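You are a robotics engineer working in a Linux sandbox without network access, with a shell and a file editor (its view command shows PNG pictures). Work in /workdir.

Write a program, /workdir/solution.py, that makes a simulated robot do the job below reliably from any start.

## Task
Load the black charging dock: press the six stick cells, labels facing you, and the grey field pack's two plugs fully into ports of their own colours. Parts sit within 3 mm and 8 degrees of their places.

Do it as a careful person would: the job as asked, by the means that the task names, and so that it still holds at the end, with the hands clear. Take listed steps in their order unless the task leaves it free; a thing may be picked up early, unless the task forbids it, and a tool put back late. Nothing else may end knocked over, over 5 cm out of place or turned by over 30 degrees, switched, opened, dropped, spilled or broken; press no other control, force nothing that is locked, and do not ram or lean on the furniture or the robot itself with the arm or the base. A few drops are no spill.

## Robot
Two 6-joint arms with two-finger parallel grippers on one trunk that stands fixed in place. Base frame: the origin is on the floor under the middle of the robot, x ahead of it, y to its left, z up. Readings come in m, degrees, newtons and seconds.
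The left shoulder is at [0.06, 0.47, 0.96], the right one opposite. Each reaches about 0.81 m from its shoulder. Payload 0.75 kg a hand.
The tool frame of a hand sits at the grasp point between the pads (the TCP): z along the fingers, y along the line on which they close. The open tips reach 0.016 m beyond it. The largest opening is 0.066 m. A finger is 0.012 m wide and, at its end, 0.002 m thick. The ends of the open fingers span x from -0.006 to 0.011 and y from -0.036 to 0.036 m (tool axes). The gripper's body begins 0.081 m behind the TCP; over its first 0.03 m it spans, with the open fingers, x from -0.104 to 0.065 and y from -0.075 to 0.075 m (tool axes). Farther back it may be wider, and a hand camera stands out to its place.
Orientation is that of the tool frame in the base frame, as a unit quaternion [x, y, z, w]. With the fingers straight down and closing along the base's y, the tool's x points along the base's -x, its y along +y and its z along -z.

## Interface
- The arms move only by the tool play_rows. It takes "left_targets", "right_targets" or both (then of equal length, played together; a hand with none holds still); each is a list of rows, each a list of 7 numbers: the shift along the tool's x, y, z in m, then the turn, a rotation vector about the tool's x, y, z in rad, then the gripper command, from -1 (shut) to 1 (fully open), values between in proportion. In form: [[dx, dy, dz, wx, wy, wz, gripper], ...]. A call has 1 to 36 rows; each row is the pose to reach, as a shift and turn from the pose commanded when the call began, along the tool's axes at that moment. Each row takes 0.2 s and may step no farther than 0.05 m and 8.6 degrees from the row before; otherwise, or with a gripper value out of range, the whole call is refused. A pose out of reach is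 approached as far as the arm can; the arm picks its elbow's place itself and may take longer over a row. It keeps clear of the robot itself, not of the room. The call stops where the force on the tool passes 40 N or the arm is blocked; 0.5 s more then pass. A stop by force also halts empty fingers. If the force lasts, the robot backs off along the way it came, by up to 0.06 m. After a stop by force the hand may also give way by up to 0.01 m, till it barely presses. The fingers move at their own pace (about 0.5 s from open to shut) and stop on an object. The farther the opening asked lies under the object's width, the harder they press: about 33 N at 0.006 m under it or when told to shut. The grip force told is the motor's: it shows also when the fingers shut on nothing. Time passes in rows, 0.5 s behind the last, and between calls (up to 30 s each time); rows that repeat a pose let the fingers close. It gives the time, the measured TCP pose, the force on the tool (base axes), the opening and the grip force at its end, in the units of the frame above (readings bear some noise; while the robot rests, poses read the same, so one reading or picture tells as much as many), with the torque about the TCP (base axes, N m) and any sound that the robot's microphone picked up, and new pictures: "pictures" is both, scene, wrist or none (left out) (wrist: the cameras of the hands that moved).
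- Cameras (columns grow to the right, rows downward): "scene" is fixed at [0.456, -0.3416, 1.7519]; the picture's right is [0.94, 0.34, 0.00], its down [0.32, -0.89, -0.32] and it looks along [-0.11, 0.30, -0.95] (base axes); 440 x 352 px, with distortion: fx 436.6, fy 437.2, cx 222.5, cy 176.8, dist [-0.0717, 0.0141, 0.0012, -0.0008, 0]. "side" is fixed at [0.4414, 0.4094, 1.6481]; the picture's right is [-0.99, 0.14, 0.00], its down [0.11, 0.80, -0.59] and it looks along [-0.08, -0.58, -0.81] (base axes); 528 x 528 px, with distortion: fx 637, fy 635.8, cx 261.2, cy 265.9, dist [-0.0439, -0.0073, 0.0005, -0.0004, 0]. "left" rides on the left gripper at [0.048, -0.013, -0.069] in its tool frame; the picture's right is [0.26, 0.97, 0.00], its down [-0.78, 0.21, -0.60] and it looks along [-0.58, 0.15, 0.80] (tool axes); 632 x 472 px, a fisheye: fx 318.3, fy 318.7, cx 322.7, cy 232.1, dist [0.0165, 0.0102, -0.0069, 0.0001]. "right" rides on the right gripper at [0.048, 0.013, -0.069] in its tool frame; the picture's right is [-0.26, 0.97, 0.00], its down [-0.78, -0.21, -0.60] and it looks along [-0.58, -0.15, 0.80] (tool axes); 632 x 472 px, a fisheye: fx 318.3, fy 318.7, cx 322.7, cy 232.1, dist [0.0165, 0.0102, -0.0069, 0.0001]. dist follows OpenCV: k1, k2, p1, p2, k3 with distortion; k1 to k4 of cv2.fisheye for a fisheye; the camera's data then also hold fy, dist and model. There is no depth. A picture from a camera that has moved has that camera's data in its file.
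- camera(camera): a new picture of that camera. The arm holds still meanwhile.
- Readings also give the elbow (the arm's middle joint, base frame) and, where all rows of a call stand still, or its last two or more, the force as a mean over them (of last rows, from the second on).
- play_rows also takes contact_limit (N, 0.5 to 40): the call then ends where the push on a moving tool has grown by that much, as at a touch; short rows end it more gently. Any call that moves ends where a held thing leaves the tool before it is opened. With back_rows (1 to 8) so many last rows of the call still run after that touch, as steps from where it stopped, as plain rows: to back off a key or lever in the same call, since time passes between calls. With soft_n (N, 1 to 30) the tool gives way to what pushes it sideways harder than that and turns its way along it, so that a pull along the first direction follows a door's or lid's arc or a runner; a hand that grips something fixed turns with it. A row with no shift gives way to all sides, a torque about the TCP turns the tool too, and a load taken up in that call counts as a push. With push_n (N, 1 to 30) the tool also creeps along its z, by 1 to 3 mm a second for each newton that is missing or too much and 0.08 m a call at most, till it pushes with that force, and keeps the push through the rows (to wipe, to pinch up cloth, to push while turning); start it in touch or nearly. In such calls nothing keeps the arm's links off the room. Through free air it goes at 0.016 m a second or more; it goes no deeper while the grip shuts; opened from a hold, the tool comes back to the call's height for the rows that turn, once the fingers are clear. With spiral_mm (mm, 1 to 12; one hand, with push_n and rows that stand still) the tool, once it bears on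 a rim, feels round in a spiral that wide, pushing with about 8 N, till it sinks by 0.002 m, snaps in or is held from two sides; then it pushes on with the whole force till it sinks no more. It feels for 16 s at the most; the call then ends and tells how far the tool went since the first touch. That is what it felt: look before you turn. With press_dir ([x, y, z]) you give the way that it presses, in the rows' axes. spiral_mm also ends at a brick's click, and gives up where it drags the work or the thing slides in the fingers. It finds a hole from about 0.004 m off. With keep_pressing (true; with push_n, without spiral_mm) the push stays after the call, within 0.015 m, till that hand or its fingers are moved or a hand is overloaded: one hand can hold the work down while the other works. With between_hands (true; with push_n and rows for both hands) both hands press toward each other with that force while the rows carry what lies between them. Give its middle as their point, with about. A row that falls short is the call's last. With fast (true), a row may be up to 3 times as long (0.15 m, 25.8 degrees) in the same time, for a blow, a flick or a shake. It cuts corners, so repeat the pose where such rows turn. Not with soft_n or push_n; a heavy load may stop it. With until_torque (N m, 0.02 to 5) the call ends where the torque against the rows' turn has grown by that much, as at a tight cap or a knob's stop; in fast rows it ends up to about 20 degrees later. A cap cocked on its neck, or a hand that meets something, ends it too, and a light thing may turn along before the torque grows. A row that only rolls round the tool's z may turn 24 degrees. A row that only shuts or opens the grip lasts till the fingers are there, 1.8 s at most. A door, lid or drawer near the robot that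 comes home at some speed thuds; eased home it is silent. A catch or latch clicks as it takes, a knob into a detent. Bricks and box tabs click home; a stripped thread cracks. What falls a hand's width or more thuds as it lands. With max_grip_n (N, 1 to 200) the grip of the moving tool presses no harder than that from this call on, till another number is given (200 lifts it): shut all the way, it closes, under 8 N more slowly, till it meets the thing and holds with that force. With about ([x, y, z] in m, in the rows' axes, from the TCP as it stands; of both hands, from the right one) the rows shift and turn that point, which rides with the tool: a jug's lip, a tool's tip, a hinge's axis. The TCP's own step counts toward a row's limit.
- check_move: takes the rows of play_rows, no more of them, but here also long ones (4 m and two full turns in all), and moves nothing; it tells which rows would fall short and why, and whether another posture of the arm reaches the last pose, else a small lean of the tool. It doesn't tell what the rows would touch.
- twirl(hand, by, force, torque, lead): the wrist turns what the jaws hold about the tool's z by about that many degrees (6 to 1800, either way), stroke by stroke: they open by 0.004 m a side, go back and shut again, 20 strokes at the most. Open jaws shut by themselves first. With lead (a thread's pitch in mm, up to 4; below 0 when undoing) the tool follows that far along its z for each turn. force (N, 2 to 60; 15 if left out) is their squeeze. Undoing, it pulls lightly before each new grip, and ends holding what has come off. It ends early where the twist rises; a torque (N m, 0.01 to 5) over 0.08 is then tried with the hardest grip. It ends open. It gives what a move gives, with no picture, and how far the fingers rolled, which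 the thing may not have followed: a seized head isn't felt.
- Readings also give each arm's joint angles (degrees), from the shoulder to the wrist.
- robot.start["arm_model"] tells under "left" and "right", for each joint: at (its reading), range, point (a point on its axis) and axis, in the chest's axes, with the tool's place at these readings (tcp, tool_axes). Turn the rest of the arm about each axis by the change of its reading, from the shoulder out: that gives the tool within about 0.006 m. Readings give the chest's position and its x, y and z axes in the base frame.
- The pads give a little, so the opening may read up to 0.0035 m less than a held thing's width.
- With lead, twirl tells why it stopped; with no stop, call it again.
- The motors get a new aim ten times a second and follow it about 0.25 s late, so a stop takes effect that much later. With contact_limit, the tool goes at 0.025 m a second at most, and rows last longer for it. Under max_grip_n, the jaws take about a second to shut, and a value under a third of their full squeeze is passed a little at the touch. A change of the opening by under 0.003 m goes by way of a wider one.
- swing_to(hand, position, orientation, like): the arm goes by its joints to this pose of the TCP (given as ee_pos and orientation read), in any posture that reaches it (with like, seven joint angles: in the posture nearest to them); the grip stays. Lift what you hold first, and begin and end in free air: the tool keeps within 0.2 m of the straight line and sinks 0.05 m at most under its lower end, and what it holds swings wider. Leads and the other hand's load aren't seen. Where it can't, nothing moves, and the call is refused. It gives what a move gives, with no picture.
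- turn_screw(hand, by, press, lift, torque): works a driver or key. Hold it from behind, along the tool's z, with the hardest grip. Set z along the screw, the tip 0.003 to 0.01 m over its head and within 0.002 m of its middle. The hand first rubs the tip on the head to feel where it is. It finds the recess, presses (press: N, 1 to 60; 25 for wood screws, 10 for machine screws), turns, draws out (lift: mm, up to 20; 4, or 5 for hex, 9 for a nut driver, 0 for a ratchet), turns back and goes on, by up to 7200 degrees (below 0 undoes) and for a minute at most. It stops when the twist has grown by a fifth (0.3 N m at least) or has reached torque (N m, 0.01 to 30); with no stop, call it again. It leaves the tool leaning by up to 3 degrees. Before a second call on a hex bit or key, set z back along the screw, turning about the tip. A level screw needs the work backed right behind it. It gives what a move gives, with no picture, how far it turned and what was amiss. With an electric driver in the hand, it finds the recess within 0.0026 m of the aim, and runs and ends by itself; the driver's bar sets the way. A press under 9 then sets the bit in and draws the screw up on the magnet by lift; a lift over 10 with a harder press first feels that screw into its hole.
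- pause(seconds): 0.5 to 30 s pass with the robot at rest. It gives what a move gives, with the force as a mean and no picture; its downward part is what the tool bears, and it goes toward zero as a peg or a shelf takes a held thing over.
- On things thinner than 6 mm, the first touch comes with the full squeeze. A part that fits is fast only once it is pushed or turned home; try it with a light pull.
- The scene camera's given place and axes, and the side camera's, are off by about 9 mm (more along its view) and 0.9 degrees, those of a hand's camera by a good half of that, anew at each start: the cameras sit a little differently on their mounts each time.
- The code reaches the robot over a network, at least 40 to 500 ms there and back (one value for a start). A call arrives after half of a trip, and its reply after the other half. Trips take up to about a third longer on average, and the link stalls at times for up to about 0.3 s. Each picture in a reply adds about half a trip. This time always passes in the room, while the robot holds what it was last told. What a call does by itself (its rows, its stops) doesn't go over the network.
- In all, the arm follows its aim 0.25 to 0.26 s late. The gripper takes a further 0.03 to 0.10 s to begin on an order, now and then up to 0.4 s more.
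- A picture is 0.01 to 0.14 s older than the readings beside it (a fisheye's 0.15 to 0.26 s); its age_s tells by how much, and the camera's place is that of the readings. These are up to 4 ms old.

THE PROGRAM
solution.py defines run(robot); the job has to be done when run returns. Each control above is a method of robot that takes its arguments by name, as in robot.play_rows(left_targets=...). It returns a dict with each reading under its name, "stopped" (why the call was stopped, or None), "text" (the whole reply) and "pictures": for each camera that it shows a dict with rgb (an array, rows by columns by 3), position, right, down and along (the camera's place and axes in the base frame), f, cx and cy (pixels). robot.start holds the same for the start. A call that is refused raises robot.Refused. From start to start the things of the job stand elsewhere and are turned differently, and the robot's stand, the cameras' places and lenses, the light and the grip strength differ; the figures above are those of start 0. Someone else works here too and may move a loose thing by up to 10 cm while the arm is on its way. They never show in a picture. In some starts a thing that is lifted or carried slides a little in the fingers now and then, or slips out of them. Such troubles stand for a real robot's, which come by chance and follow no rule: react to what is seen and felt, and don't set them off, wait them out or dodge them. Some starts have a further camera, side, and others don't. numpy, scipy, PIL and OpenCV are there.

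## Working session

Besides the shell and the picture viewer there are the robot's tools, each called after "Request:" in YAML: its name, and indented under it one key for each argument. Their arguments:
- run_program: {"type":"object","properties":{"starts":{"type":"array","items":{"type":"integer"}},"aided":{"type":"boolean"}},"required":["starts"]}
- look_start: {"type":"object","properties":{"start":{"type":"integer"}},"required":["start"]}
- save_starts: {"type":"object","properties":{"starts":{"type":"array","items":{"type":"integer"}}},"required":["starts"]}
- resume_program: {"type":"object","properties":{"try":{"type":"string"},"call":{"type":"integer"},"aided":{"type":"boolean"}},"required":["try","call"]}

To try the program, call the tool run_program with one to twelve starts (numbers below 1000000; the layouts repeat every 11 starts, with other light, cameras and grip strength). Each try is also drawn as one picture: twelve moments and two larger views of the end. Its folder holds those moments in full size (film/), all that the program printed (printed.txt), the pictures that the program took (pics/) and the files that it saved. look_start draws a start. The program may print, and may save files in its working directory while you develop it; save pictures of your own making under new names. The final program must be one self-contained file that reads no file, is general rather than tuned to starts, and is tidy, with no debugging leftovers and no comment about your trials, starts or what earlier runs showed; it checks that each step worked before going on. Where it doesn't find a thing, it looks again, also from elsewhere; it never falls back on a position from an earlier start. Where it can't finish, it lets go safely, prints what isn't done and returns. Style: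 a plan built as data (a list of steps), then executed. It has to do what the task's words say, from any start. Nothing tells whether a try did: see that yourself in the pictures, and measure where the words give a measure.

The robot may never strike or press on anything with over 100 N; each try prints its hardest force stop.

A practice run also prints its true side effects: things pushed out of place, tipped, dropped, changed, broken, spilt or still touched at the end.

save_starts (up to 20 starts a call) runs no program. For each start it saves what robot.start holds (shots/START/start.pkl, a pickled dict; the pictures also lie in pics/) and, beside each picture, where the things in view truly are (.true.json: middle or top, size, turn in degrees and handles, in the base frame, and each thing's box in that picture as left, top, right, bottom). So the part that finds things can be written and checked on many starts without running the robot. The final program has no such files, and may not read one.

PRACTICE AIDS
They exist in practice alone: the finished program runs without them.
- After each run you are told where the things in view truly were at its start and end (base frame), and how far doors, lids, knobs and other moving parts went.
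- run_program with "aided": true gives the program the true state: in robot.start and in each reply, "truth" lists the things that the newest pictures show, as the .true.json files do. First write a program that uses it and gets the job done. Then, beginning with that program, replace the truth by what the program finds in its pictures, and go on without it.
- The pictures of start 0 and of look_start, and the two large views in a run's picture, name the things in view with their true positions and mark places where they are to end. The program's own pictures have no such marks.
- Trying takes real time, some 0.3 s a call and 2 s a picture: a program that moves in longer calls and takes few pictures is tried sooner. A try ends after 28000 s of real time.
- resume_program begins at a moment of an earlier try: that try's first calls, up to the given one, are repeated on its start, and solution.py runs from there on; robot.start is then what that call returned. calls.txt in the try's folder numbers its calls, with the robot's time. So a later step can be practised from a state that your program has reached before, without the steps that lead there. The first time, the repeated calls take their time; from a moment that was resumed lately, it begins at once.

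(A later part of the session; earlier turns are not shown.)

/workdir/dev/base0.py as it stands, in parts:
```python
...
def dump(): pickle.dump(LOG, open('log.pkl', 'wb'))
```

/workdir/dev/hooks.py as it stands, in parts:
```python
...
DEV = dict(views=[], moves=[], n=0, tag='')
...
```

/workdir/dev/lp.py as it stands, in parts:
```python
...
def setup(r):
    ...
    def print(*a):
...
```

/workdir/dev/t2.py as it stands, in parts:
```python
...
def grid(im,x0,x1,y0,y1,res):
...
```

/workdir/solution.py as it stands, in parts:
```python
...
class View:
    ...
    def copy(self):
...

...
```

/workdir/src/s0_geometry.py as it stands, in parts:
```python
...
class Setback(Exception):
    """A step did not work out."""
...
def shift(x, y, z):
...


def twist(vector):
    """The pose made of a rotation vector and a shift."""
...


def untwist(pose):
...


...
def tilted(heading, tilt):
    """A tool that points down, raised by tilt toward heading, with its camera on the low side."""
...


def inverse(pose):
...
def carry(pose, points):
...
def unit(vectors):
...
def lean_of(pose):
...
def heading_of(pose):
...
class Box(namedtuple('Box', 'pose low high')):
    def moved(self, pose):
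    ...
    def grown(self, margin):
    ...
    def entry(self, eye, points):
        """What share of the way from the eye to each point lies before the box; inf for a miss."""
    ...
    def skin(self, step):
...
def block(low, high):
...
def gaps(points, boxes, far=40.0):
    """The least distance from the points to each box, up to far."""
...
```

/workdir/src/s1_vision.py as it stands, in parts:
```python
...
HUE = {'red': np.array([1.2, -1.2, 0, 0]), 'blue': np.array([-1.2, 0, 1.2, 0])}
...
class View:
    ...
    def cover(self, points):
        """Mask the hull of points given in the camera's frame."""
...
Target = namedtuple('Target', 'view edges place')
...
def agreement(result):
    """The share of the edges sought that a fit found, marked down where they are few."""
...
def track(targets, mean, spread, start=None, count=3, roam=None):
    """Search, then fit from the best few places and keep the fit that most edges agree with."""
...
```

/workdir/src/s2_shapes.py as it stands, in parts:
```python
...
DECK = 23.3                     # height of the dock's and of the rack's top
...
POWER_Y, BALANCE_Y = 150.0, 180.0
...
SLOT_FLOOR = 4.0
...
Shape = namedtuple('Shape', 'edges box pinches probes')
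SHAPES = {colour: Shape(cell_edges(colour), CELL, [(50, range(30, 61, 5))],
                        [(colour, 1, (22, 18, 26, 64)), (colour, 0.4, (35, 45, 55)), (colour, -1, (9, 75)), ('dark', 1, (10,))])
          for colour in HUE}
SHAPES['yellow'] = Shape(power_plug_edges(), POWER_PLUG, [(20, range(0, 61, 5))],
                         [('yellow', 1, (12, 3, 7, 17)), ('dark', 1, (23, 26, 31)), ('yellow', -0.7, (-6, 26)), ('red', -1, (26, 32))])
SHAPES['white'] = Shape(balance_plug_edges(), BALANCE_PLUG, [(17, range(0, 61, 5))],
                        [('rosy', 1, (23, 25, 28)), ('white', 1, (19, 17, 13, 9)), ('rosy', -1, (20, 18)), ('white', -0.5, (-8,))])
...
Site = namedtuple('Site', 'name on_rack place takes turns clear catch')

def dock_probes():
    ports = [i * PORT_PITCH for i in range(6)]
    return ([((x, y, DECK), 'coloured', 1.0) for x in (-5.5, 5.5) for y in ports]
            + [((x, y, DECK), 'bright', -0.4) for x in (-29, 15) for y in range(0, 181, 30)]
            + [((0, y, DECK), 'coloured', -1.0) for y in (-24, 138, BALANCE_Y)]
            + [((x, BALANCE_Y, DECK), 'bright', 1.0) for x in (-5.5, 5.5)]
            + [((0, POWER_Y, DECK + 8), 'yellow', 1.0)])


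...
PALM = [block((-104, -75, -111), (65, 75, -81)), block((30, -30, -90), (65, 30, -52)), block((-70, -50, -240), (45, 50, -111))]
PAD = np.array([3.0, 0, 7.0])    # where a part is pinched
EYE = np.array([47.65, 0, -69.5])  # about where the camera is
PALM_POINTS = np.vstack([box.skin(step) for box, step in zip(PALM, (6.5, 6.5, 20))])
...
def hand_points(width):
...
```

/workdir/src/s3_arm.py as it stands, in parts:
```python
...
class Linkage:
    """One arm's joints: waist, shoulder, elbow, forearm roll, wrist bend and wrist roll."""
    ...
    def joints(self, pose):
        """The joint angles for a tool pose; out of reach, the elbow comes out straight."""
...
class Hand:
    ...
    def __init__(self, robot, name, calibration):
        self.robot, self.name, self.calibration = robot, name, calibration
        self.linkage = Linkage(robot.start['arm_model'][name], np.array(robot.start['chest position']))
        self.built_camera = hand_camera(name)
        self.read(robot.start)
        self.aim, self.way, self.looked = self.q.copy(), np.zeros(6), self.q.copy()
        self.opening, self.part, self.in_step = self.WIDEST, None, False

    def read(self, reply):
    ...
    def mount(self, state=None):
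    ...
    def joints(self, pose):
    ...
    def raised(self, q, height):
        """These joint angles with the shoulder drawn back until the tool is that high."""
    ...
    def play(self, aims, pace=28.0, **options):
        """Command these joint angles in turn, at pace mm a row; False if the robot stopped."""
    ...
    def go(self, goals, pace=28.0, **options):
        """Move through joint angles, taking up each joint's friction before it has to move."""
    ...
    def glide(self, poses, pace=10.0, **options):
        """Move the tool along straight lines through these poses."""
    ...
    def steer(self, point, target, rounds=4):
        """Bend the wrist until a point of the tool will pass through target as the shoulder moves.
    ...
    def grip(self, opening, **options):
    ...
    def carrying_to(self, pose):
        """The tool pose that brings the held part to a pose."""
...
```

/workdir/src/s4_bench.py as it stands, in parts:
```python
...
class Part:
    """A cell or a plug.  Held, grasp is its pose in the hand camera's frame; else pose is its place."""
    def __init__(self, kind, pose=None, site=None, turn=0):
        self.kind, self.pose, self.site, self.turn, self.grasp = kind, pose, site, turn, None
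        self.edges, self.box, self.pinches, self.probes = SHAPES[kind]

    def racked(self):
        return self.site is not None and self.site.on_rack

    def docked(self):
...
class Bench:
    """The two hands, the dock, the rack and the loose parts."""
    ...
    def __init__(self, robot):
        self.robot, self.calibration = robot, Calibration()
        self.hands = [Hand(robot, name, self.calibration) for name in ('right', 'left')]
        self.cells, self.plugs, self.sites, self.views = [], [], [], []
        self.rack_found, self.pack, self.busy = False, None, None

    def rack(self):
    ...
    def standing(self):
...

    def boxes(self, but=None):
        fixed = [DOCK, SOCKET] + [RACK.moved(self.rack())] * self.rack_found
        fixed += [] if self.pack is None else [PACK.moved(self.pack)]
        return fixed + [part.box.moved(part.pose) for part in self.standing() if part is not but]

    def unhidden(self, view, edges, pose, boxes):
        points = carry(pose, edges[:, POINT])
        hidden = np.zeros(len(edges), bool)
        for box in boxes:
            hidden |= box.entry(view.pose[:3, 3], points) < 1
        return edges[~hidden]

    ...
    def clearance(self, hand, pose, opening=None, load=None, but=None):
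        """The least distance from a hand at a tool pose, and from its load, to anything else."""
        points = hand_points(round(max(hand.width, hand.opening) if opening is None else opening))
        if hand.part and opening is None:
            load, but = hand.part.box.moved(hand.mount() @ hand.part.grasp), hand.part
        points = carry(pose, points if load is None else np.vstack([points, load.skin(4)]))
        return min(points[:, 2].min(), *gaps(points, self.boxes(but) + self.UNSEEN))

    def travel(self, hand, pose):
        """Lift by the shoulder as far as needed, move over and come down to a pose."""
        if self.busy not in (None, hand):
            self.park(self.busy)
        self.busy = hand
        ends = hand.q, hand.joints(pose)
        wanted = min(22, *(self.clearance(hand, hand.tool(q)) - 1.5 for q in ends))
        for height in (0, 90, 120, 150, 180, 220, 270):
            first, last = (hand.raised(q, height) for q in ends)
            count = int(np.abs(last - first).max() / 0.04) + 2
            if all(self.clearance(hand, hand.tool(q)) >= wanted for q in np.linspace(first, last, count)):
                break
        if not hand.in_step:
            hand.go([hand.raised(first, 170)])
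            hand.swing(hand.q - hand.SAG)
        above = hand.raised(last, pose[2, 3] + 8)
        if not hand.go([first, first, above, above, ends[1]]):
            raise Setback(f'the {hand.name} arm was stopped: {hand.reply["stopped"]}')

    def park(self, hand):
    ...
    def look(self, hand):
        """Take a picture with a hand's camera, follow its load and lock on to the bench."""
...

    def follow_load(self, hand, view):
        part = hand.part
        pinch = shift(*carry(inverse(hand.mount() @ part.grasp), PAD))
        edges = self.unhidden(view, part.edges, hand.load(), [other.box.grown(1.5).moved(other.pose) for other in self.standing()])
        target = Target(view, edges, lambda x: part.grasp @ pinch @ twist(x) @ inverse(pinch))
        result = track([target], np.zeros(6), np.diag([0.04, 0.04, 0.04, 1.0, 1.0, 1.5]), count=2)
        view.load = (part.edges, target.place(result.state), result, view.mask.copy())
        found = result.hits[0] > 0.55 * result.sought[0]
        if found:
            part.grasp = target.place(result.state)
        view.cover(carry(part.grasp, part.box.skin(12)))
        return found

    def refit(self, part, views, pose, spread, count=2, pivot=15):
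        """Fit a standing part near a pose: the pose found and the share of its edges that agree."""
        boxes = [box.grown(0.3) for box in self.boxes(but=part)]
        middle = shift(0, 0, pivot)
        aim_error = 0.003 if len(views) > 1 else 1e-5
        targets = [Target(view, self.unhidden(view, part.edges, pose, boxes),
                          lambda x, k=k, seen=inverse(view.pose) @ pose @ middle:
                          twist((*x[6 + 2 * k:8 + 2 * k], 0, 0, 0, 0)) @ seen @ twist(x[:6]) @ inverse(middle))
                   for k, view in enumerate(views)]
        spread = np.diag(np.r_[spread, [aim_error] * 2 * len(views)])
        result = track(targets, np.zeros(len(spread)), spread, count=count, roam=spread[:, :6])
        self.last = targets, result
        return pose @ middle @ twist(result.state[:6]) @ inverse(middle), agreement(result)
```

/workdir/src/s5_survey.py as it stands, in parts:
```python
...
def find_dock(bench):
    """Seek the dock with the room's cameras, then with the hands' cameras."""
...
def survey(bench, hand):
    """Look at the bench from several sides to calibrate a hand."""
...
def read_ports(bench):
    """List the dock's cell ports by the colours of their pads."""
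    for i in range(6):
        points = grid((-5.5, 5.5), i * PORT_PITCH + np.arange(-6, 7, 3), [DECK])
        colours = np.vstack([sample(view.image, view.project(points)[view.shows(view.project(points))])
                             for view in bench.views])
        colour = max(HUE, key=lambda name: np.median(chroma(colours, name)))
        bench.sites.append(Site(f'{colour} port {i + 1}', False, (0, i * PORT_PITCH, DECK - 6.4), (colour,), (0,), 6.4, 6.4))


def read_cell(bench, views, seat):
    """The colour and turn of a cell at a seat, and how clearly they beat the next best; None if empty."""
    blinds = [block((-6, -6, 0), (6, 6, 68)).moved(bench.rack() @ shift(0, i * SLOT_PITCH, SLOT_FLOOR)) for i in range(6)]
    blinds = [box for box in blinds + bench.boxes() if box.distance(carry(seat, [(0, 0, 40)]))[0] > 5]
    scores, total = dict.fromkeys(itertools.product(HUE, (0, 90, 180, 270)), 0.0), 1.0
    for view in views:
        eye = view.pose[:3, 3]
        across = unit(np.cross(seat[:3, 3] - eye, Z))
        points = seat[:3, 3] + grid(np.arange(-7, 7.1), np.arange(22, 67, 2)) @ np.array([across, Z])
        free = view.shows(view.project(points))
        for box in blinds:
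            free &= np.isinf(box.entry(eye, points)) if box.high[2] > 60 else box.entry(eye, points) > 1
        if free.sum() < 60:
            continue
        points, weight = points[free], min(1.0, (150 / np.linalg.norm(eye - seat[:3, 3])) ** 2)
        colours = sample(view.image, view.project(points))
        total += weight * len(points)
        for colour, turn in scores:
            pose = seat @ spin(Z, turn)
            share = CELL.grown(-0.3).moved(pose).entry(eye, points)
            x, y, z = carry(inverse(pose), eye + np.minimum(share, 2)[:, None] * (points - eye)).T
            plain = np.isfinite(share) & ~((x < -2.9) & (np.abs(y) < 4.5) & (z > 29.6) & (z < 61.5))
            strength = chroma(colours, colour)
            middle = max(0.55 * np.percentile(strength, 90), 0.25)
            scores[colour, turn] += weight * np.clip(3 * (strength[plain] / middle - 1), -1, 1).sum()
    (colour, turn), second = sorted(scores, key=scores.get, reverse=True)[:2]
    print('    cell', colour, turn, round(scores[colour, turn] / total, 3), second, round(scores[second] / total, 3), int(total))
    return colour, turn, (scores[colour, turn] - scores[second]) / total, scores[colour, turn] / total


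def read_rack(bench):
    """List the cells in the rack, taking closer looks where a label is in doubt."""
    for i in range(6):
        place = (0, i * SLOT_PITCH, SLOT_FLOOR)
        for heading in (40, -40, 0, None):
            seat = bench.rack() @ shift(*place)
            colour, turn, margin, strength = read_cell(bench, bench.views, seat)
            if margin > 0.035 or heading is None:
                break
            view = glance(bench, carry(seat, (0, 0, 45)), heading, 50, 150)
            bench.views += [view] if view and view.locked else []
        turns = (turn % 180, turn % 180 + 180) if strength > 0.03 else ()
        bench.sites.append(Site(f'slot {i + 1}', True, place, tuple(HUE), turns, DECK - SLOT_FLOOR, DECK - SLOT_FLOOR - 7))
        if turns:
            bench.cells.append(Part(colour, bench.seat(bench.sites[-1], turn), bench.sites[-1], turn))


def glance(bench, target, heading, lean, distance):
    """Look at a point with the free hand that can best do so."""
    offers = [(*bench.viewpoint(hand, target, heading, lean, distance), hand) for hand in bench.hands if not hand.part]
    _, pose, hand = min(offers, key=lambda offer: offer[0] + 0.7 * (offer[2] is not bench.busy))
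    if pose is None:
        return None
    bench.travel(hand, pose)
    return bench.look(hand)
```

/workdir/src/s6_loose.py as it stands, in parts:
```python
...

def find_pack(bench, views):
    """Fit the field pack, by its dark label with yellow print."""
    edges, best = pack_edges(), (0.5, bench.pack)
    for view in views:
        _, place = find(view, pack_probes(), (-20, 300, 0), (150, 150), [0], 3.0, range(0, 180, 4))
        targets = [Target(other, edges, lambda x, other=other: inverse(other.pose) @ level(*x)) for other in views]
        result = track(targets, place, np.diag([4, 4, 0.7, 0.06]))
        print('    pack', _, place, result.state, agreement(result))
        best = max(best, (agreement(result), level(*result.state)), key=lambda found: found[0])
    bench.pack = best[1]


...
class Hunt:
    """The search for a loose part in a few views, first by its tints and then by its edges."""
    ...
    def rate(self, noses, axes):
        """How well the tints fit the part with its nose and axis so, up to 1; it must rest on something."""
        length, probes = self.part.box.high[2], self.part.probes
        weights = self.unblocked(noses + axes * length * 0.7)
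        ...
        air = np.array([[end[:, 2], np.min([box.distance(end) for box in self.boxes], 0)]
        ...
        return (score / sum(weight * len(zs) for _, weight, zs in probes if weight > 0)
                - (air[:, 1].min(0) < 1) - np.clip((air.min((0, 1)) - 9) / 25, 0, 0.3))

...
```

View /workdir/v/a.png

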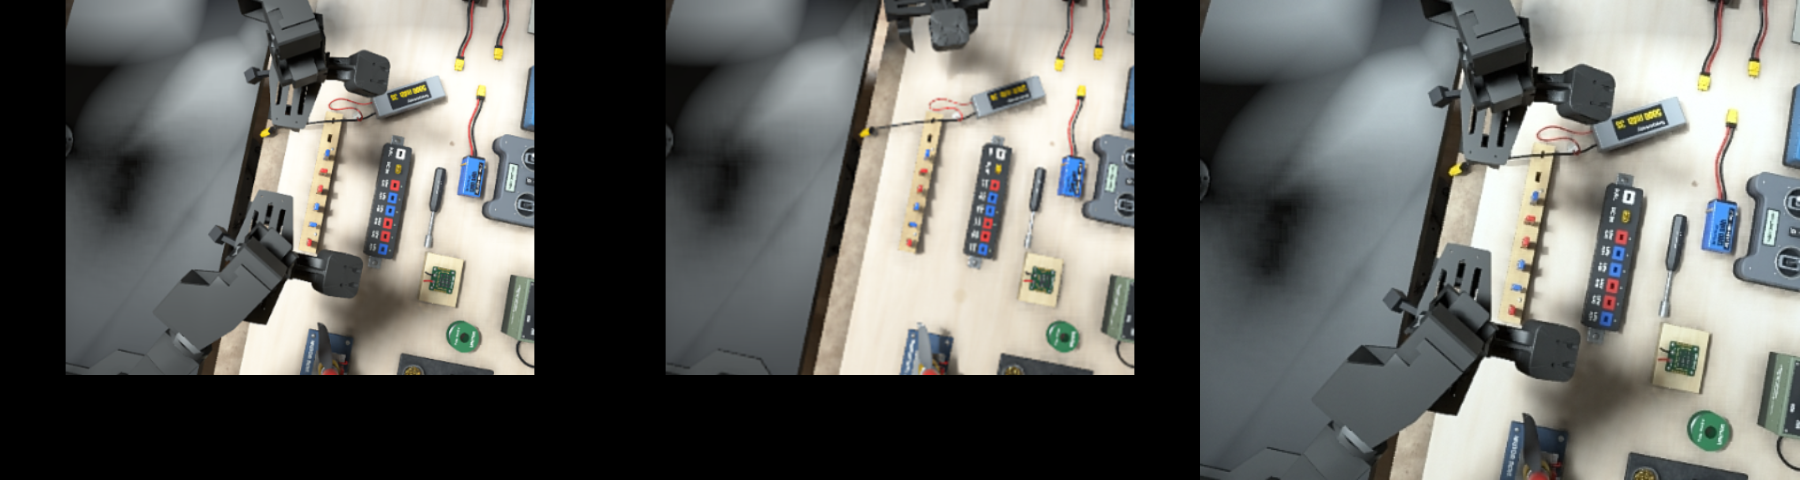

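```bash
cd /workdir && cp -r src /tmp/src_bak1 && python3 - <<'EOF'
def sub(f,a,b):
    s=open(f).read(); assert s.count(a)==1,(f,a,s.count(a)); open(f,'w').write(s.replace(a,b))
# shapes
sub('src/s2_shapes.py',"[(50, range(30, 61, 5))]","[(50, 7, range(30, 61, 5)), (58, 15.5, (55, 65, 75))]")
sub('src/s2_shapes.py',"[(20, range(0, 61, 5))]","[(18, 10, range(0, 56, 5)), (18, 15, (35, 45, 55, 65))]")
sub('src/s2_shapes.py',"[(17, range(0, 61, 5))]","[(17, 10, range(0, 56, 5)), (17, 15, (35, 45, 55, 65))]")
sub('src/s2_shapes.py',"PAD = np.array([3.0, 0, 7.0])    # where a part is pinched\n","")
sub('src/s2_shapes.py',"def dock_probes():",'''PLUG_SITES = [Site('the yellow port', False, (0, POWER_Y - 0.2, DECK + 0.6), ('yellow',), (0,), 7.5, 7.5),
              Site('the white port', False, (0, BALANCE_Y, DECK - 6.8), ('white',), (0, 180), 6.8, 6.8),
              Site('the wide spare slot', True, (0, 196, DECK - 7.5), ('yellow',), (0, 180), 7.5, 7.5),
              Site('the narrow spare slot', True, (0, 230, DECK - 6.8), ('white',), (0, 180), 6.8, 6.8)]


def dock_probes():''')
# arm
sub('src/s3_arm.py',"self.opening, self.part, self.in_step = self.WIDEST, None, False","self.opening, self.part, self.pad, self.in_step = self.WIDEST, None, None, False")
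# bench
s=open('src/s4_bench.py').read()
s=s.replace("""        self.kind, self.pose, self.site, self.turn, self.grasp = kind, pose, site, turn, None
""","""        self.kind, self.pose, self.site, self.turn, self.grasp = kind, pose, site, turn, None
        self.name = kind + (' cell' if kind in HUE else ' plug')
        self.last_seen, self.failures = np.array([-130.0, 220, 0]), []
""")
s=s.replace("""    def racked(self):""","""    def lose(self, near):
        self.pose, self.site, self.grasp, self.last_seen = None, None, None, near[:3, 3] * (1, 1, 0)

    def racked(self):""")
s=s.replace("""        self.cells, self.plugs, self.sites, self.views = [], [], [], []
""","""        self.cells, self.plugs, self.sites, self.views = [], [Part('yellow'), Part('white')], list(PLUG_SITES), []
""")
s=s.replace("""    def unhidden(self""",'''    def ground(self):
        """The table and the keep-out zones; the table steps down before a part that lies below its top."""
        lows = [carry(part.pose, part.box.skin(30)) for part in self.cells + self.plugs if part.pose is not None]
        lows = [points for points in lows if points[:, 2].min() < -6]
        step = max((points[:, 0].mean() + 12 for points in lows), default=-900)
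        depth = min((points[:, 2].min() for points in lows), default=0)
        return self.UNSEEN + [block((step, -900, -200), (900, 900, 0)), block((-900, -900, -200), (900, 900, depth))]

    def unhidden(self''')
s=s.replace("return min(points[:, 2].min(), *gaps(points, self.boxes(but) + self.UNSEEN))","return gaps(points, self.boxes(but) + self.ground()).min()")
s=s.replace("for height in (0, 90, 120, 150, 180, 220, 270):","for height in (0, 65, 90, 120, 150, 180, 220, 270):")
a=s.index("    def follow_load("); b=s.index("    def refit(")
s=s[:a]+'''    def follow_load(self, hand, view):
        """Find how the held part lies in the fingers; it may have slid or swung between them."""
        part, pinch = hand.part, inverse(hand.mount()) @ shift(*hand.pad)
        others = [other.box.grown(1.5).moved(other.pose) for other in self.standing()]
        target = Target(view, self.unhidden(view, part.edges, hand.load(), others),
                        lambda x: pinch @ twist(x) @ inverse(pinch) @ part.grasp)
        result = track([target], np.zeros(6), np.diag([0.03, 0.04, 0.04, 1.0, 0.8, 1.0]), count=2)
        if agreement(result) < 0.66:
            for swing in np.radians([0, -20, 20, -40, 40]):
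                slid = track([target], np.array([0, swing, 0, 0, 0, 0]), np.diag([0.05, 0.15, 0.08, 4, 1.0, 4]))
                result = slid if agreement(slid) > agreement(result) + 0.06 else result
        view.load = (part.edges, target.place(result.state), result, view.mask.copy())
        found = agreement(result) > 0.45 and hand.width > 3.5
        if found:
            part.grasp = target.place(result.state)
        view.cover(carry(part.grasp, part.box.skin(12)))
        return found

'''+s[b:]
s=s.replace("""        self.last = targets, result
""","""        self.last = targets, result
""")
open('src/s4_bench.py','w').write(s)
# survey
s=open('src/s5_survey.py').read()
s=s.replace("""(colour, turn, margin, strength)""","XX").replace("""    return colour, turn, (scores[colour, turn] - scores[second]) / total, scores[colour, turn] / total""","""    return colour, turn, (scores[colour, turn] - scores[second]) / total""")
s=s.replace("colour, turn, margin, strength = read_cell","colour, turn, margin = read_cell").replace("how clearly they beat the next best; None if empty.","how clearly they beat the next best.")
a=s.index("        turns = (turn % 180"); b=s.index("def glance(")
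s=s[:a]+'''        site = Site(f'slot {i + 1}', True, place, tuple(HUE), (turn % 180, turn % 180 + 180), DECK - SLOT_FLOOR, DECK - SLOT_FLOOR - 7)
        cell = Part(colour, bench.seat(site, turn), site, turn)
        _, share = bench.refit(cell, bench.views, cell.pose, (0.01, 0.01, 0.03, 0.4, 0.4, 0.4))
        print('    present', round(share, 2))
        if share > 0.4:
            bench.sites.append(site)
            bench.cells.append(cell)
    for colour in HUE:
        missing = sum(site.takes == (colour,) for site in bench.sites) - sum(cell.kind == colour for cell in bench.cells)
        bench.cells += [Part(colour) for _ in range(missing)]
        for cell in bench.cells[len(bench.cells) - missing:]:
            cell.lose(bench.rack() @ shift(0, 80, 0))


'''+s[b:]
s=s.replace("f'{colour} port {i + 1}'","f'the {colour} port {i + 1}'")
s=s.replace('''    """Look at a point with the free hand that can best do so."""''','''    """Look at a point with the free hand that can best do so; None if neither can."""''')
open('src/s5_survey.py','w').write(s)
# loose
sub('src/s6_loose.py',"- (air[:, 1].min(0) < 1) -","- (air[1:, 1].min(0) < 1) -")
open('src/s6_loose.py','a').write('''

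def glances(bench, target, sights):
    views = [glance(bench, target, *sight) for sight in sights]
    return [view for view in views if view]


def study(bench, part, pose):
    """Look closely at a part from its corners; True once its pose is clear."""
    middle, views = carry(pose, (0, 0, part.box.high[2] / 2)), []
    upright = lean_of(pose) < 60
    headings = sorted((heading_of(pose) * upright + np.arange(45, 400, 90) + 180) % 360 - 180, key=lambda h: abs(h + 25))
    for sights in ([(h, 50, 150) for h in headings[:3]], [(headings[0] + h, 40, 165) for h in (-35, 35)]):
        part.pose = pose
        views += glances(bench, middle, sights)
        quality, lead, pose = Hunt(bench, part, views).best(middle, 25 + part.box.high[2] / 2)
        print('    study', part.name, round(quality, 2), round(lead, 2))
        if quality < 0.45:
            break
        part.pose = pose
        if quality > 0.62 and (lead > 0.05 or part.kind == 'white'):
            break
    part.pose = pose if quality > 0.52 else None
    return part.pose is not None


def seek(bench, part):
    """Find a loose part, first about where it was last seen and then farther off."""
    for offset in SEARCH_OFFSETS:
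        middle = part.last_seen + offset
        views = glances(bench, middle, SEARCH_SIGHTS)
        if part in bench.plugs:
            find_pack(bench, views)
        quality, _, pose = Hunt(bench, part, views).best(middle, 170)
        print('    seek', part.name, round(quality, 2), None if pose is None else pose[:3, 3])
        if quality > 0.42 and study(bench, part, pose):
            for site, turn in bench.free_spots(part):
                off = untwist(inverse(bench.seat(site, turn)) @ part.pose)
                if np.linalg.norm(off[3:5]) < 2.5 and off[5] < 1.2 and np.linalg.norm(off[:3]) < 0.25:
                    part.site, part.turn = site, turn
            return
    print(f'The {part.name} was not found.')
''')
sub('src/s6_loose.py',"def find_pack(","""SEARCH_SIGHTS = [(0, 20, 280), (-70, 40, 250), (60, 40, 250), (-20, 50, 280)]     # heading, lean, distance
SEARCH_OFFSETS = [(0, 0, 10), (-80, -20, 10), (80, 20, 10), (0, 130, 10), (0, -130, 10)]


def find_pack(""")
sub('src/s4_bench.py',"    def boxes(self",'''    def free_spots(self, part):
        """The sites and turns at which a part could be put, ports first."""
        taken = {other.site for other in self.standing() if other is not part}
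        return [(site, turn) for site in sorted(self.sites, key=lambda site: site.on_rack)
                if part.kind in site.takes and site not in taken for turn in site.turns]

    def boxes(self''')
EOF
cat > src/s7_planner.py <<'EOF'


# ---------------------------------------------------------------- planning the moves

# tool is the tool's pose in the part's frame, and pad the point of the tool that meets the part's axis.
Grasp = namedtuple('Grasp', 'tool pad side width cost')
Move = namedtuple('Move', 'part hand grasp site turn')
BACK_OFF = 30           # a hand comes and goes along its fingers from so far
WIDE, NARROW = 10, 4    # how much wider than a part the fingers are to take it and to leave it


def grasps(part):
    for (height, depth, tilts), side in itertools.product(part.pinches, (0, 90, 180, 270)):
        pad, width = np.array([3.2, 0, depth]), 2 * part.box.high[0 if side % 180 else 1]
        for tilt in tilts:
            yield Grasp(shift(0, 0, height) @ tilted(side, tilt) @ shift(*-pad), pad, side, width,
                        (abs(tilt - 42) / 40) ** 2 + 0.1 * (side != 0) + 1.5 * (depth > 12))


class Planner:
    """Finds the cheapest moves that bring parts to their ports, by way of the rack where needed."""

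    def __init__(self, bench, wanted):
        self.bench, self.wanted, self.parts = bench, wanted, bench.standing()
        shapes = {part.kind: part for part in wanted}
        self.spots = [(site, turn, bench.seat(site, turn), shapes[kind].box) for site in bench.sites
                      for kind in sorted(set(site.takes) & set(shapes))[:1] for turn in site.turns]
        self.goals = range(len(self.spots))
        self.start = tuple(range(len(self.spots), len(self.spots) + len(self.parts)))
        self.spots += [(part.site, part.turn, part.pose, part.box) for part in self.parts]
        self.fixed = bench.boxes()[:-len(self.parts)] + bench.ground()
        self.grasps = {kind: list(grasps(part)) for kind, part in shapes.items()}
        self.room, self.stance, self.offers, self.to_go = map(
            functools.lru_cache(None), (self.room, self.stance, self.offers, self.to_go))

    def room(self, kind, spot, index, opening):
        """The cost of a grasp's nearness to fixed things, and of a part at each other spot."""
        grasp, (site, _, pose, body) = self.grasps[kind][index], self.spots[spot]
        tool, points = pose @ grasp.tool, hand_points(round(grasp.width + opening))
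        points = np.vstack([carry(tool @ shift(0, 0, -back), points) for back in (0, BACK_OFF / 2, BACK_OFF)])
        fixed = gaps(points, self.fixed, 10).min()
        if fixed < (1.5 if site else 0.3):
            return np.inf, None
        boxes = [box.moved(place) for _, _, place, box in self.spots]
        eye, axis = carry(tool, EYE), carry(pose, np.outer((0.12, 0.3, 0.48), Z) * body.high[2])
        hiding = np.array([np.mean(box.grown(3).entry(eye, axis) < 1) for box in boxes])
        others = gaps(points, boxes, 8)
        costs = np.where(others < 1, np.inf, 0.008 * (8 - others) ** 2 + hiding * (0.6 if opening == WIDE else 2.5))
        costs[[i == spot or site is not None and other[0] == site for i, other in enumerate(self.spots)]] = 0
        return 0.05 * max(0, 8 - fixed), costs

    def stance(self, kind, spot, index, hand):
        """The cost of an arm's strain at a grasp."""
        tool = self.spots[spot][2] @ self.grasps[kind][index].tool
        slack = min(hand.slack(pose) for pose in (tool, tool @ shift(0, 0, -BACK_OFF), shift(0, 0, 30) @ tool))
        return np.inf if slack < 9 else (max(0, 28 - slack) / 20) ** 2

    def offers(self, kind, source, goal):
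        """The ways to move a part between two spots: cost, cost per occupied spot, hand and grasp."""
        found, site = [], self.spots[goal][0]
        if kind not in site.takes or site == self.spots[source][0]:
            return found
        for hand, (index, grasp) in itertools.product(self.bench.hands, enumerate(self.grasps[kind])):
            cost = 1 + 0.5 * site.on_rack + grasp.cost + self.stance(kind, source, index, hand) + self.stance(kind, goal, index, hand)
            if cost < np.inf and self.room(kind, source, index, WIDE)[0] < np.inf:
                (take, near_source), (leave, near_goal) = self.room(kind, source, index, WIDE), self.room(kind, goal, index, NARROW)
                if leave < np.inf:
                    found.append((cost + take + leave, near_source + near_goal, hand, grasp))
        return found

    def to_go(self, kind, spot, moves=3):
        """The least cost of docking a part from a spot if no other part were in the way."""
        site = self.spots[spot][0]
        if site and not site.on_rack:
            return 0
        return min((offer[0] + self.to_go(kind, goal, moves - 1) for goal in self.goals if moves
                    for offer in self.offers(kind, spot, goal)), default=np.inf)

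    def solve(self):
        """The moves that dock the most of the wanted parts."""
        movable = [i for i, part in enumerate(self.parts)
                   if part in self.wanted and 0 < self.to_go(part.kind, self.start[i]) < np.inf]
        order, closed, best = itertools.count(), set(), (np.inf, [])
        queue = [(0, next(order), 0, self.start, [])]
        while queue and len(closed) < 3000 and best[0]:
            _, _, cost, state, moves = heapq.heappop(queue)
            layout = frozenset(zip((part.kind for part in self.parts), state))
            if layout in closed:
                continue
            closed.add(layout)
            open_parts = [i for i in movable if self.to_go(self.parts[i].kind, state[i])]
            best = min(best, (len(open_parts), moves), key=lambda found: found[0])
            taken = {self.spots[spot][0] for spot in state}
            for i, goal in itertools.product(open_parts, self.goals):
                part, (site, turn, _, _), rest = self.parts[i], self.spots[goal], list(state[:i] + state[i + 1:])
                ways = [(price + near[rest].sum() + 0.8 * part.failures.count((hand, grasp.side)), hand, grasp)
                        for price, near, hand, grasp in (self.offers(part.kind, state[i], goal) if site not in taken else [])]
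                price, hand, grasp = min(ways, key=lambda way: way[0], default=(np.inf, None, None))
                after = (*state[:i], goal, *state[i + 1:])
                price += cost + 0.05 * bool(moves and moves[-1].hand is not hand)
                promise = price + 1.3 * sum(self.to_go(self.parts[k].kind, after[k]) for k in movable) if hand else np.inf
                if promise < np.inf:
                    heapq.heappush(queue, (promise, next(order), price, after, moves + [Move(part, hand, grasp, site, turn)]))
        print('plan', len(closed), round(cost, 2))
        return best[1]
EOF
cat > src/s8_steps.py <<'EOF'


# ---------------------------------------------------------------- taking and inserting

SHOULDER = np.radians([0, 1, 0, 0, 0, 0])


def confirm(bench, part, hand):
    """See that a part is still where it was, and refine its pose."""
    view = bench.look(hand)
    spread = (0.02, 0.02, 0.04, 0.6, 0.6, 0.4) if part.site and part.kind in HUE else (0.06, 0.06, 0.08, 1.5, 1.5, 0.7)
    pose, share = bench.refit(part, [view], part.pose, spread)
    print('    confirm', round(share, 2), untwist(inverse(part.pose) @ pose))
    if share < 0.42:
        part.lose(part.pose)
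        raise Setback(f'the {part.name} is not where it was')
    part.pose = pose


def check_load(bench, hand):
    if not bench.look(hand).holds:
        raise Setback(f'the {hand.part.name} is not seen in the hand')


def take(bench, part, hand, grasp):
    """Grasp a part and lift it clear."""
    hand.opening = grasp.width + WIDE
    bench.travel(hand, part.pose @ grasp.tool @ shift(0, 0, -BACK_OFF))
    confirm(bench, part, hand)
    hand.glide([part.pose @ grasp.tool @ shift(0, 0, -12)])
    if part.site is None:
        confirm(bench, part, hand)
    tool = part.pose @ grasp.tool
    hand.glide([shift(0, 0, 2) @ tool])
    hand.play([hand.aim + SHOULDER * np.degrees(hand.steer(grasp.pad, carry(tool, grasp.pad), 2))] * 2)
    print('    grasp error', untwist(inverse(tool) @ hand.tool())[3:])
    hand.grip(0)
    print('    width', hand.width)
    if not grasp.width - 3.5 < hand.width < grasp.width + 2:
        hand.grip(grasp.width + WIDE)
        hand.glide([hand.tool() @ shift(0, 0, -BACK_OFF)])
        part.lose(part.pose)
        raise Setback(f'the fingers missed the {part.name}')
    rise = 15 + (part.site.clear if part.site else 15)
    hand.part, hand.pad, part.site = part, grasp.pad, None
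    part.grasp = inverse(hand.tool() @ hand.mount()) @ part.pose
    hand.glide([shift(0, 0, rise) @ hand.tool()])
    check_load(bench, hand)


def can_insert(bench, hand, seat):
    """Whether the hand has reach and room at a seat, holding its part as it does."""
    tool = hand.carrying_to(seat)
    return all(hand.slack(pose) > 5 and bench.clearance(hand, pose, hand.width + 2) > 0.3
               for pose in (tool, shift(0, 0, 30) @ tool))


def height_over(hand, seat):
    return carry(inverse(seat), hand.load()[:3, 3])[2]


def aim_nose(bench, hand, site, seat, offset):
    """Set the held part's nose on the mouth of a hole, with no more than a light touch."""
    for _ in range(3):
        grasp, mouth = hand.part.grasp, hand.joints(hand.carrying_to(seat @ shift(0, 0, site.catch)))
        floor = hand.tool(mouth)[2, 3] - site.catch + site.clear
        hand.go([hand.raised(mouth, floor + 14)] * 2 + [hand.raised(mouth, floor + 3.5)], 5.0)
        check_load(bench, hand)
        if np.linalg.norm((hand.part.grasp - grasp)[:3, 3]) < 2.5:
            break
    nose = carry(hand.mount() @ hand.part.grasp, (0, 0, 0))
    ahead = unit((hand.tool()[:3, 2] - hand.tool()[:3, 0]) * (1, 1, 0))
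    way = np.degrees(hand.steer(nose, carry(seat, (0, 0, site.catch)) + offset * ahead))
    hand.play([hand.aim + SHOULDER * (way + 0.75)] * 3, 1.5)
    print('    enter', carry(inverse(seat), hand.load()[:3, 3]), site.catch, np.degrees(hand.q - hand.aim))


def press(hand, site, seat):
    """Push the held part down to its seat, keeping the hand over the hole; False if it bears on the rim."""
    for _ in range(30):
        height, push = height_over(hand, seat), np.degrees(hand.aim - hand.q)[1]
        if hand.heard or height < (1.0 if site.on_rack else -1.0) or push > 6:
            break
        if height > site.catch - 1.5 and push > 0.8:
            return False
        upright = hand.joints(hand.carrying_to(seat @ shift(0, 0, height)))
        hand.play([hand.aim + 0.3 * SHOULDER + 0.4 * (upright - hand.q) * (SHOULDER == 0)])
        print('    press', carry(inverse(seat), hand.load()[:3, 3]), np.degrees(hand.q - hand.aim))
    return True


def let_go(hand, seat):
    """Ease the push, stand the held part upright, open the fingers and draw back."""
    part = hand.part
    hand.play([hand.q - hand.SAG + 0.8 * SHOULDER] * 2)
    pinch = carry(inverse(hand.mount() @ part.grasp), hand.pad)
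    hand.steer(hand.pad, carry(seat, pinch), 2)
    hand.grip(hand.width + NARROW + 0.5)
    hand.part, part.grasp, part.pose = None, None, seat
    hand.glide([hand.tool() @ shift(0, 0, -BACK_OFF)])


def insert(bench, hand, site, turn):
    """Carry the held part to a site, press it home, let go and see that it sits there."""
    part, seat = hand.part, bench.seat(site, turn)
    for _ in range(3):
        if not can_insert(bench, hand, seat):
            raise Setback(f'the {part.name} lies badly in the hand')
        grasp = part.grasp
        bench.travel(hand, hand.carrying_to(seat @ shift(0, 0, site.clear + 22)))
        check_load(bench, hand)
        if np.linalg.norm((part.grasp - grasp)[:3, 3]) < 2.5:
            break
    for offset in (0, 0, 0.6, -0.6, 1.2, -1.2, 0, 1.8, -1.8):
        seat = bench.seat(site, turn)
        aim_nose(bench, hand, site, seat, offset)
        if press(hand, site, seat):
            break
    else:
        hand.go([hand.raised(hand.q, hand.tool()[2, 3] + 20)])
        raise Setback(f'the {part.name} found no way into {site.name}')
    snapped = hand.heard
    let_go(hand, seat)
    part.pose, share = bench.refit(part, [bench.look(hand)], seat, (0.04, 0.04, 0.04, 0.4, 0.4, 2), pivot=4)
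    height = (part.pose - seat)[2, 3]
    print('    seated', part.name, site.name, snapped, round(share, 2), untwist(inverse(seat) @ part.pose)[3:], round(lean_of(part.pose), 1))
    if share < 0.4 or height > (2.0 if snapped or site.on_rack else 1.0):
        part.lose(seat)
        raise Setback(f'the {part.name} does not sit in {site.name}')
    part.site, part.turn = site, turn


def lay_down(bench, hand):
    """Put the held part down on a free piece of the table."""
    part, body = hand.part, hand.part.box.moved(hand.mount() @ hand.part.grasp).skin(10)
    near = hand.load()[:2, 3] if part in bench.plugs else (-185, 80)
    places = sorted(grid((-190, -95, -70), range(-60, 331, 30)), key=lambda place: np.linalg.norm(place - near))
    for place, tilt, heading in itertools.product(places, (10, 30), (0, -45, 45, -90, 90)):
        pose = tilted(heading, tilt)
        points = carry(pose, np.vstack([body, hand_points(round(hand.width))]))
        pose[:3, 3] = *place - carry(pose, body).mean(0)[:2], 3 - points[:, 2].min()
        if hand.slack(pose) > 10 and gaps(points + pose[:3, 3], bench.boxes() + bench.UNSEEN).min() > 15:
            bench.travel(hand, shift(0, 0, 30) @ pose)
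            hand.glide([pose])
            break
    let_fall(hand)


def let_fall(hand):
    hand.grip(hand.width + WIDE)
    hand.part.lose(hand.load())
    hand.part = None
    hand.go([hand.raised(hand.q, 130)])


def free_hand(bench, hand):
    """After a setback, bring a held part to any site that it can still reach, or else put it down."""
    if hand.part and hand.width < 3.5:
        let_fall(hand)
    if hand.part:
        spots = [spot for spot in bench.free_spots(hand.part) if can_insert(bench, hand, bench.seat(*spot))]
        for spot in spots[:1] + spots[1:][-1:]:
            try:
                return insert(bench, hand, *spot)
            except Setback as setback:
                print(f'Setback: {setback}.')
                if not hand.part or hand.width < 3.5:
                    return free_hand(bench, hand)
        lay_down(bench, hand)


def load(bench, parts):
    """Dock these parts, planning anew after each setback."""
    for _ in range(8 + len(parts)):
        for part in parts:
            if part.pose is None:
                seek(bench, part)
        wanted = [part for part in parts if part.pose is not None and not part.docked()]
        moves = Planner(bench, wanted).solve() if wanted else []
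        if not moves:
            break
        for move in moves:
            t = move.grasp.tool
            print('MOVE', move.part.name, move.hand.name, 'side', move.grasp.side, 'tilt', round(180 - lean_of(t)), move.grasp.pad[2], move.site.name, move.turn)
        for move in moves:
            try:
                DEV['tag'] = move.site.name; print('== ', move.part.name, move.site.name, 'call', DEV['n'])
                take(bench, move.part, move.hand, move.grasp)
                insert(bench, move.hand, move.site, move.turn)
            except Setback as setback:
                print(f'Setback: {setback}.')
                move.part.failures.append((move.hand, move.grasp.side))
                free_hand(bench, move.hand)
                break
EOF
cat > dev/x4.py <<'EOF'


def run(robot):
    import os
    if 'arm_model' in robot.start and robot.start['time_s'] < 1:
        bench = Bench(robot)
        find_dock(bench)
        for hand in bench.hands:
            survey(bench, hand)
        read_ports(bench); read_rack(bench)
        print([s.name for s in bench.sites], [(c.kind, c.turn) for c in bench.cells])
        load(bench, bench.cells)
        checkpoint(bench)
    else:
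        bench = restore(robot)
    DEV['tag'] = 'plugs'
    load(bench, bench.plugs)
    for h in bench.hands[::-1]: bench.park(h)
    print('DONE', [p.name for p in bench.cells + bench.plugs if not p.docked()])
EOF
cat >> dev/hooks.py <<'EOF'
def checkpoint(bench):
    d = dict(state=bench.calibration.state, cov=bench.calibration.covariance, sites=[tuple(s) for s in bench.sites], start=bench.robot.start,
             cells=[(c.kind, c.pose, c.site and c.site.name, c.turn) for c in bench.cells], busy=bench.busy and bench.busy.name,
             hands=[{k: getattr(h, k) for k in ('q', 'aim', 'way', 'looked', 'opening', 'in_step', 'width')} for h in bench.hands], n=DEV['n'])
    d['start'] = {k: v for k, v in d['start'].items() if k != 'pictures'}
    pickle.dump(d, open('ck.pkl', 'wb')); print('checkpoint at call', DEV['n'])
def restore(robot):
    import glob
    ds = [pickle.load(open(f, 'rb')) for f in glob.glob('/workdir/runs/*/ck.pkl')]
    def miss(d):
        return sum(np.abs(Linkage(d['start']['arm_model'][n], np.array(d['start']['chest position'])).pose(h['q'])[:3, 3] - np.array(robot.start[n + '_ee_pos']) * 1000).sum() for n, h in zip(('right', 'left'), d['hands']))
    d = min(ds, key=miss); print('restored', round(miss(d), 2))
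    class R: start = d['start']
    bench = Bench(R); bench.robot = robot; bench.rack_found = True; DEV['n'] = d['n']
    bench.calibration.state, bench.calibration.covariance, bench.sites = d['state'], d['cov'], [Site(*s) for s in d['sites'] if s[3][0] in HUE] + PLUG_SITES
    bench.cells = [Part(k, p, next((s for s in bench.sites if s.name == n), None), t) for k, p, n, t in d['cells']]
    for h, v in zip(bench.hands, d['hands']):
        h.robot = robot; h.__dict__.update(v)
        if h.name == d['busy']: bench.busy = h
    return bench
EOF
./mk.sh dev/x4.py && cat > dev/pt.py <<'EOF'
"""offline planner test from the logged plug poses"""
exec(open('/workdir/dev/lp.py').read().split("\nif __name__")[0])
P={(r,k):(pose,pack) for f in ('1','7') for r,k,pose,pack in pickle.load(open(f'v/lp_{f}.pkl','rb'))}
def show(ms): print('  ',[f"{m.part.kind[0]} {m.hand.name[0]} s{m.grasp.side} t{round(180-lean_of(m.grasp.tool))} d{m.grasp.pad[2]:.0f}>{m.site.name[4:15]},{m.turn}" for m in ms])
for n in map(int,sys.argv[1:]):
    D,b,V,T=setup(f'009_start{n}'); b.cells=[]; t0=time.time(); print('layout',n)
    for i,c in enumerate('blue red red blue blue red'.split()): b.sites.append(Site(f'the {c} port {i+1}',False,(0,i*24.,DECK-6.4),(c,),(0,),6.4,6.4))
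    for i,(c,t) in enumerate(zip('red blue blue red red blue'.split(),(0,90,0,180,90,0))):
        s=Site(f'the slot {i+1}',True,(0,i*32.,4),tuple(HUE),(t%180,t%180+180),19.3,12.3); b.sites.append(s); b.cells.append(Part(c,b.seat(s,t),s,t))
    ms=Planner(b,b.cells).solve(); show(ms); print(round(time.time()-t0))
    for m in ms: m.part.site,m.part.turn,m.part.pose=m.site,m.turn,b.seat(m.site,m.turn)
    for p in b.plugs: p.pose,b.pack=P[f'009_start{n}',p.kind]
    show(Planner(b,b.plugs).solve())
EOF
(python3 dev/pt.py 1 2 4 6 > /tmp/a.txt 2>&1 & python3 dev/pt.py 7 8 9 > /tmp/b.txt 2>&1; wait); cat /tmp/a.txt /tmp/b.txt | cut -c1-260
```

```text
layout 1
plan 605 10.77
   ['r l s0 t50 d7>red port 3,0', 'b l s270 t50 d7>blue port 4,0', 'b l s270 t45 d7>blue port 5,0', 'r l s270 t45 d7>red port 6,0', 'r l s90 t45 d7>slot 2,270', 'r r s90 t45 d7>red port 2,0', 'b r s0 t55 d16>blue port 1,0']
29
plan 3 4.95
   ['y l s270 t30 d10>yellow port,0', 'w l s180 t45 d15>white port,180']
layout 2
plan 174 8.68
   ['r r s0 t45 d7>red port 3,0', 'b l s270 t40 d7>blue port 4,0', 'b l s270 t45 d7>blue port 5,0', 'r l s270 t45 d7>red port 6,0', 'r l s90 t40 d7>slot 5,270', 'r r s90 t40 d7>red port 2,0', 'b r s90 t30 d7>blue port 1,0']
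29
plan 2 1.91
   ['w l s180 t25 d10>white port,180']
layout 4
plan 712 10.95
   ['r r s0 t45 d7>red port 3,0', 'b r s0 t40 d7>blue port 5,0', 'r r s180 t40 d7>slot 2,270', 'r r s90 t45 d7>red port 2,0', 'b r s90 t30 d7>blue port 1,0', 'b r s0 t55 d16>blue port 4,0', 'r l s270 t50 d7>red port 6,0']
28
plan 3 3.39
   ['w l s0 t25 d10>white port,0', 'y l s0 t45 d10>yellow port,0']
layout 6
plan 287 8.48
   ['r l s0 t30 d7>red port 2,0', 'r l s270 t45 d7>red port 3,0', 'b l s270 t40 d7>blue port 4,0', 'b l s270 t45 d7>blue port 5,0', 'r l s270 t30 d7>red port 6,0', 'b r s90 t30 d7>blue port 1,0']
30
plan 5 5.37
   ['w l s270 t30 d10>white port,0', 'y l s0 t30 d10>wide spare ,0', 'y l s270 t30 d10>yellow port,0']
layout 7
plan 176 8.71
   ['r r s0 t45 d7>red port 3,0', 'b l s270 t40 d7>blue port 4,0', 'b l s270 t45 d7>blue port 5,0', 'r l s270 t45 d7>red port 6,0', 'r l s90 t40 d7>slot 5,270', 'r r s90 t40 d7>red port 2,0', 'b r s90 t30 d7>blue port 1,0']
29
plan 3 2.82
   ['w l s0 t40 d10>white port,0', 'y l s270 t30 d10>yellow port,0']
layout 8
plan 165 8.13
   ['r r s0 t45 d7>red port 6,0', 'b r s90 t30 d7>blue port 5,0', 'b r s90 t40 d7>blue port 4,0', 'r r s90 t30 d7>red port 3,0', 'r r s90 t30 d7>red port 2,0', 'b r s90 t30 d7>blue port 1,0']
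29
plan 5 6.08
   ['y r s180 t45 d10>wide spare ,180', 'w r s0 t40 d10>white port,0', 'y r s270 t0 d10>yellow port,0']
layout 9
plan 948 10.93
   ['r r s0 t45 d7>red port 6,0', 'b r s90 t30 d7>blue port 5,0', 'b r s90 t40 d7>blue port 4,0', 'r r s270 t40 d7>slot 2,90', 'r r s0 t40 d7>red port 2,0', 'r r s0 t55 d16>red port 3,0', 'b r s90 t30 d7>blue port 1,0']
27
plan 4 5.81
   ['w l s0 t40 d10>white port,0', 'y r s90 t35 d10>wide spare ,0', 'y r s0 t55 d10>yellow port,0']
```

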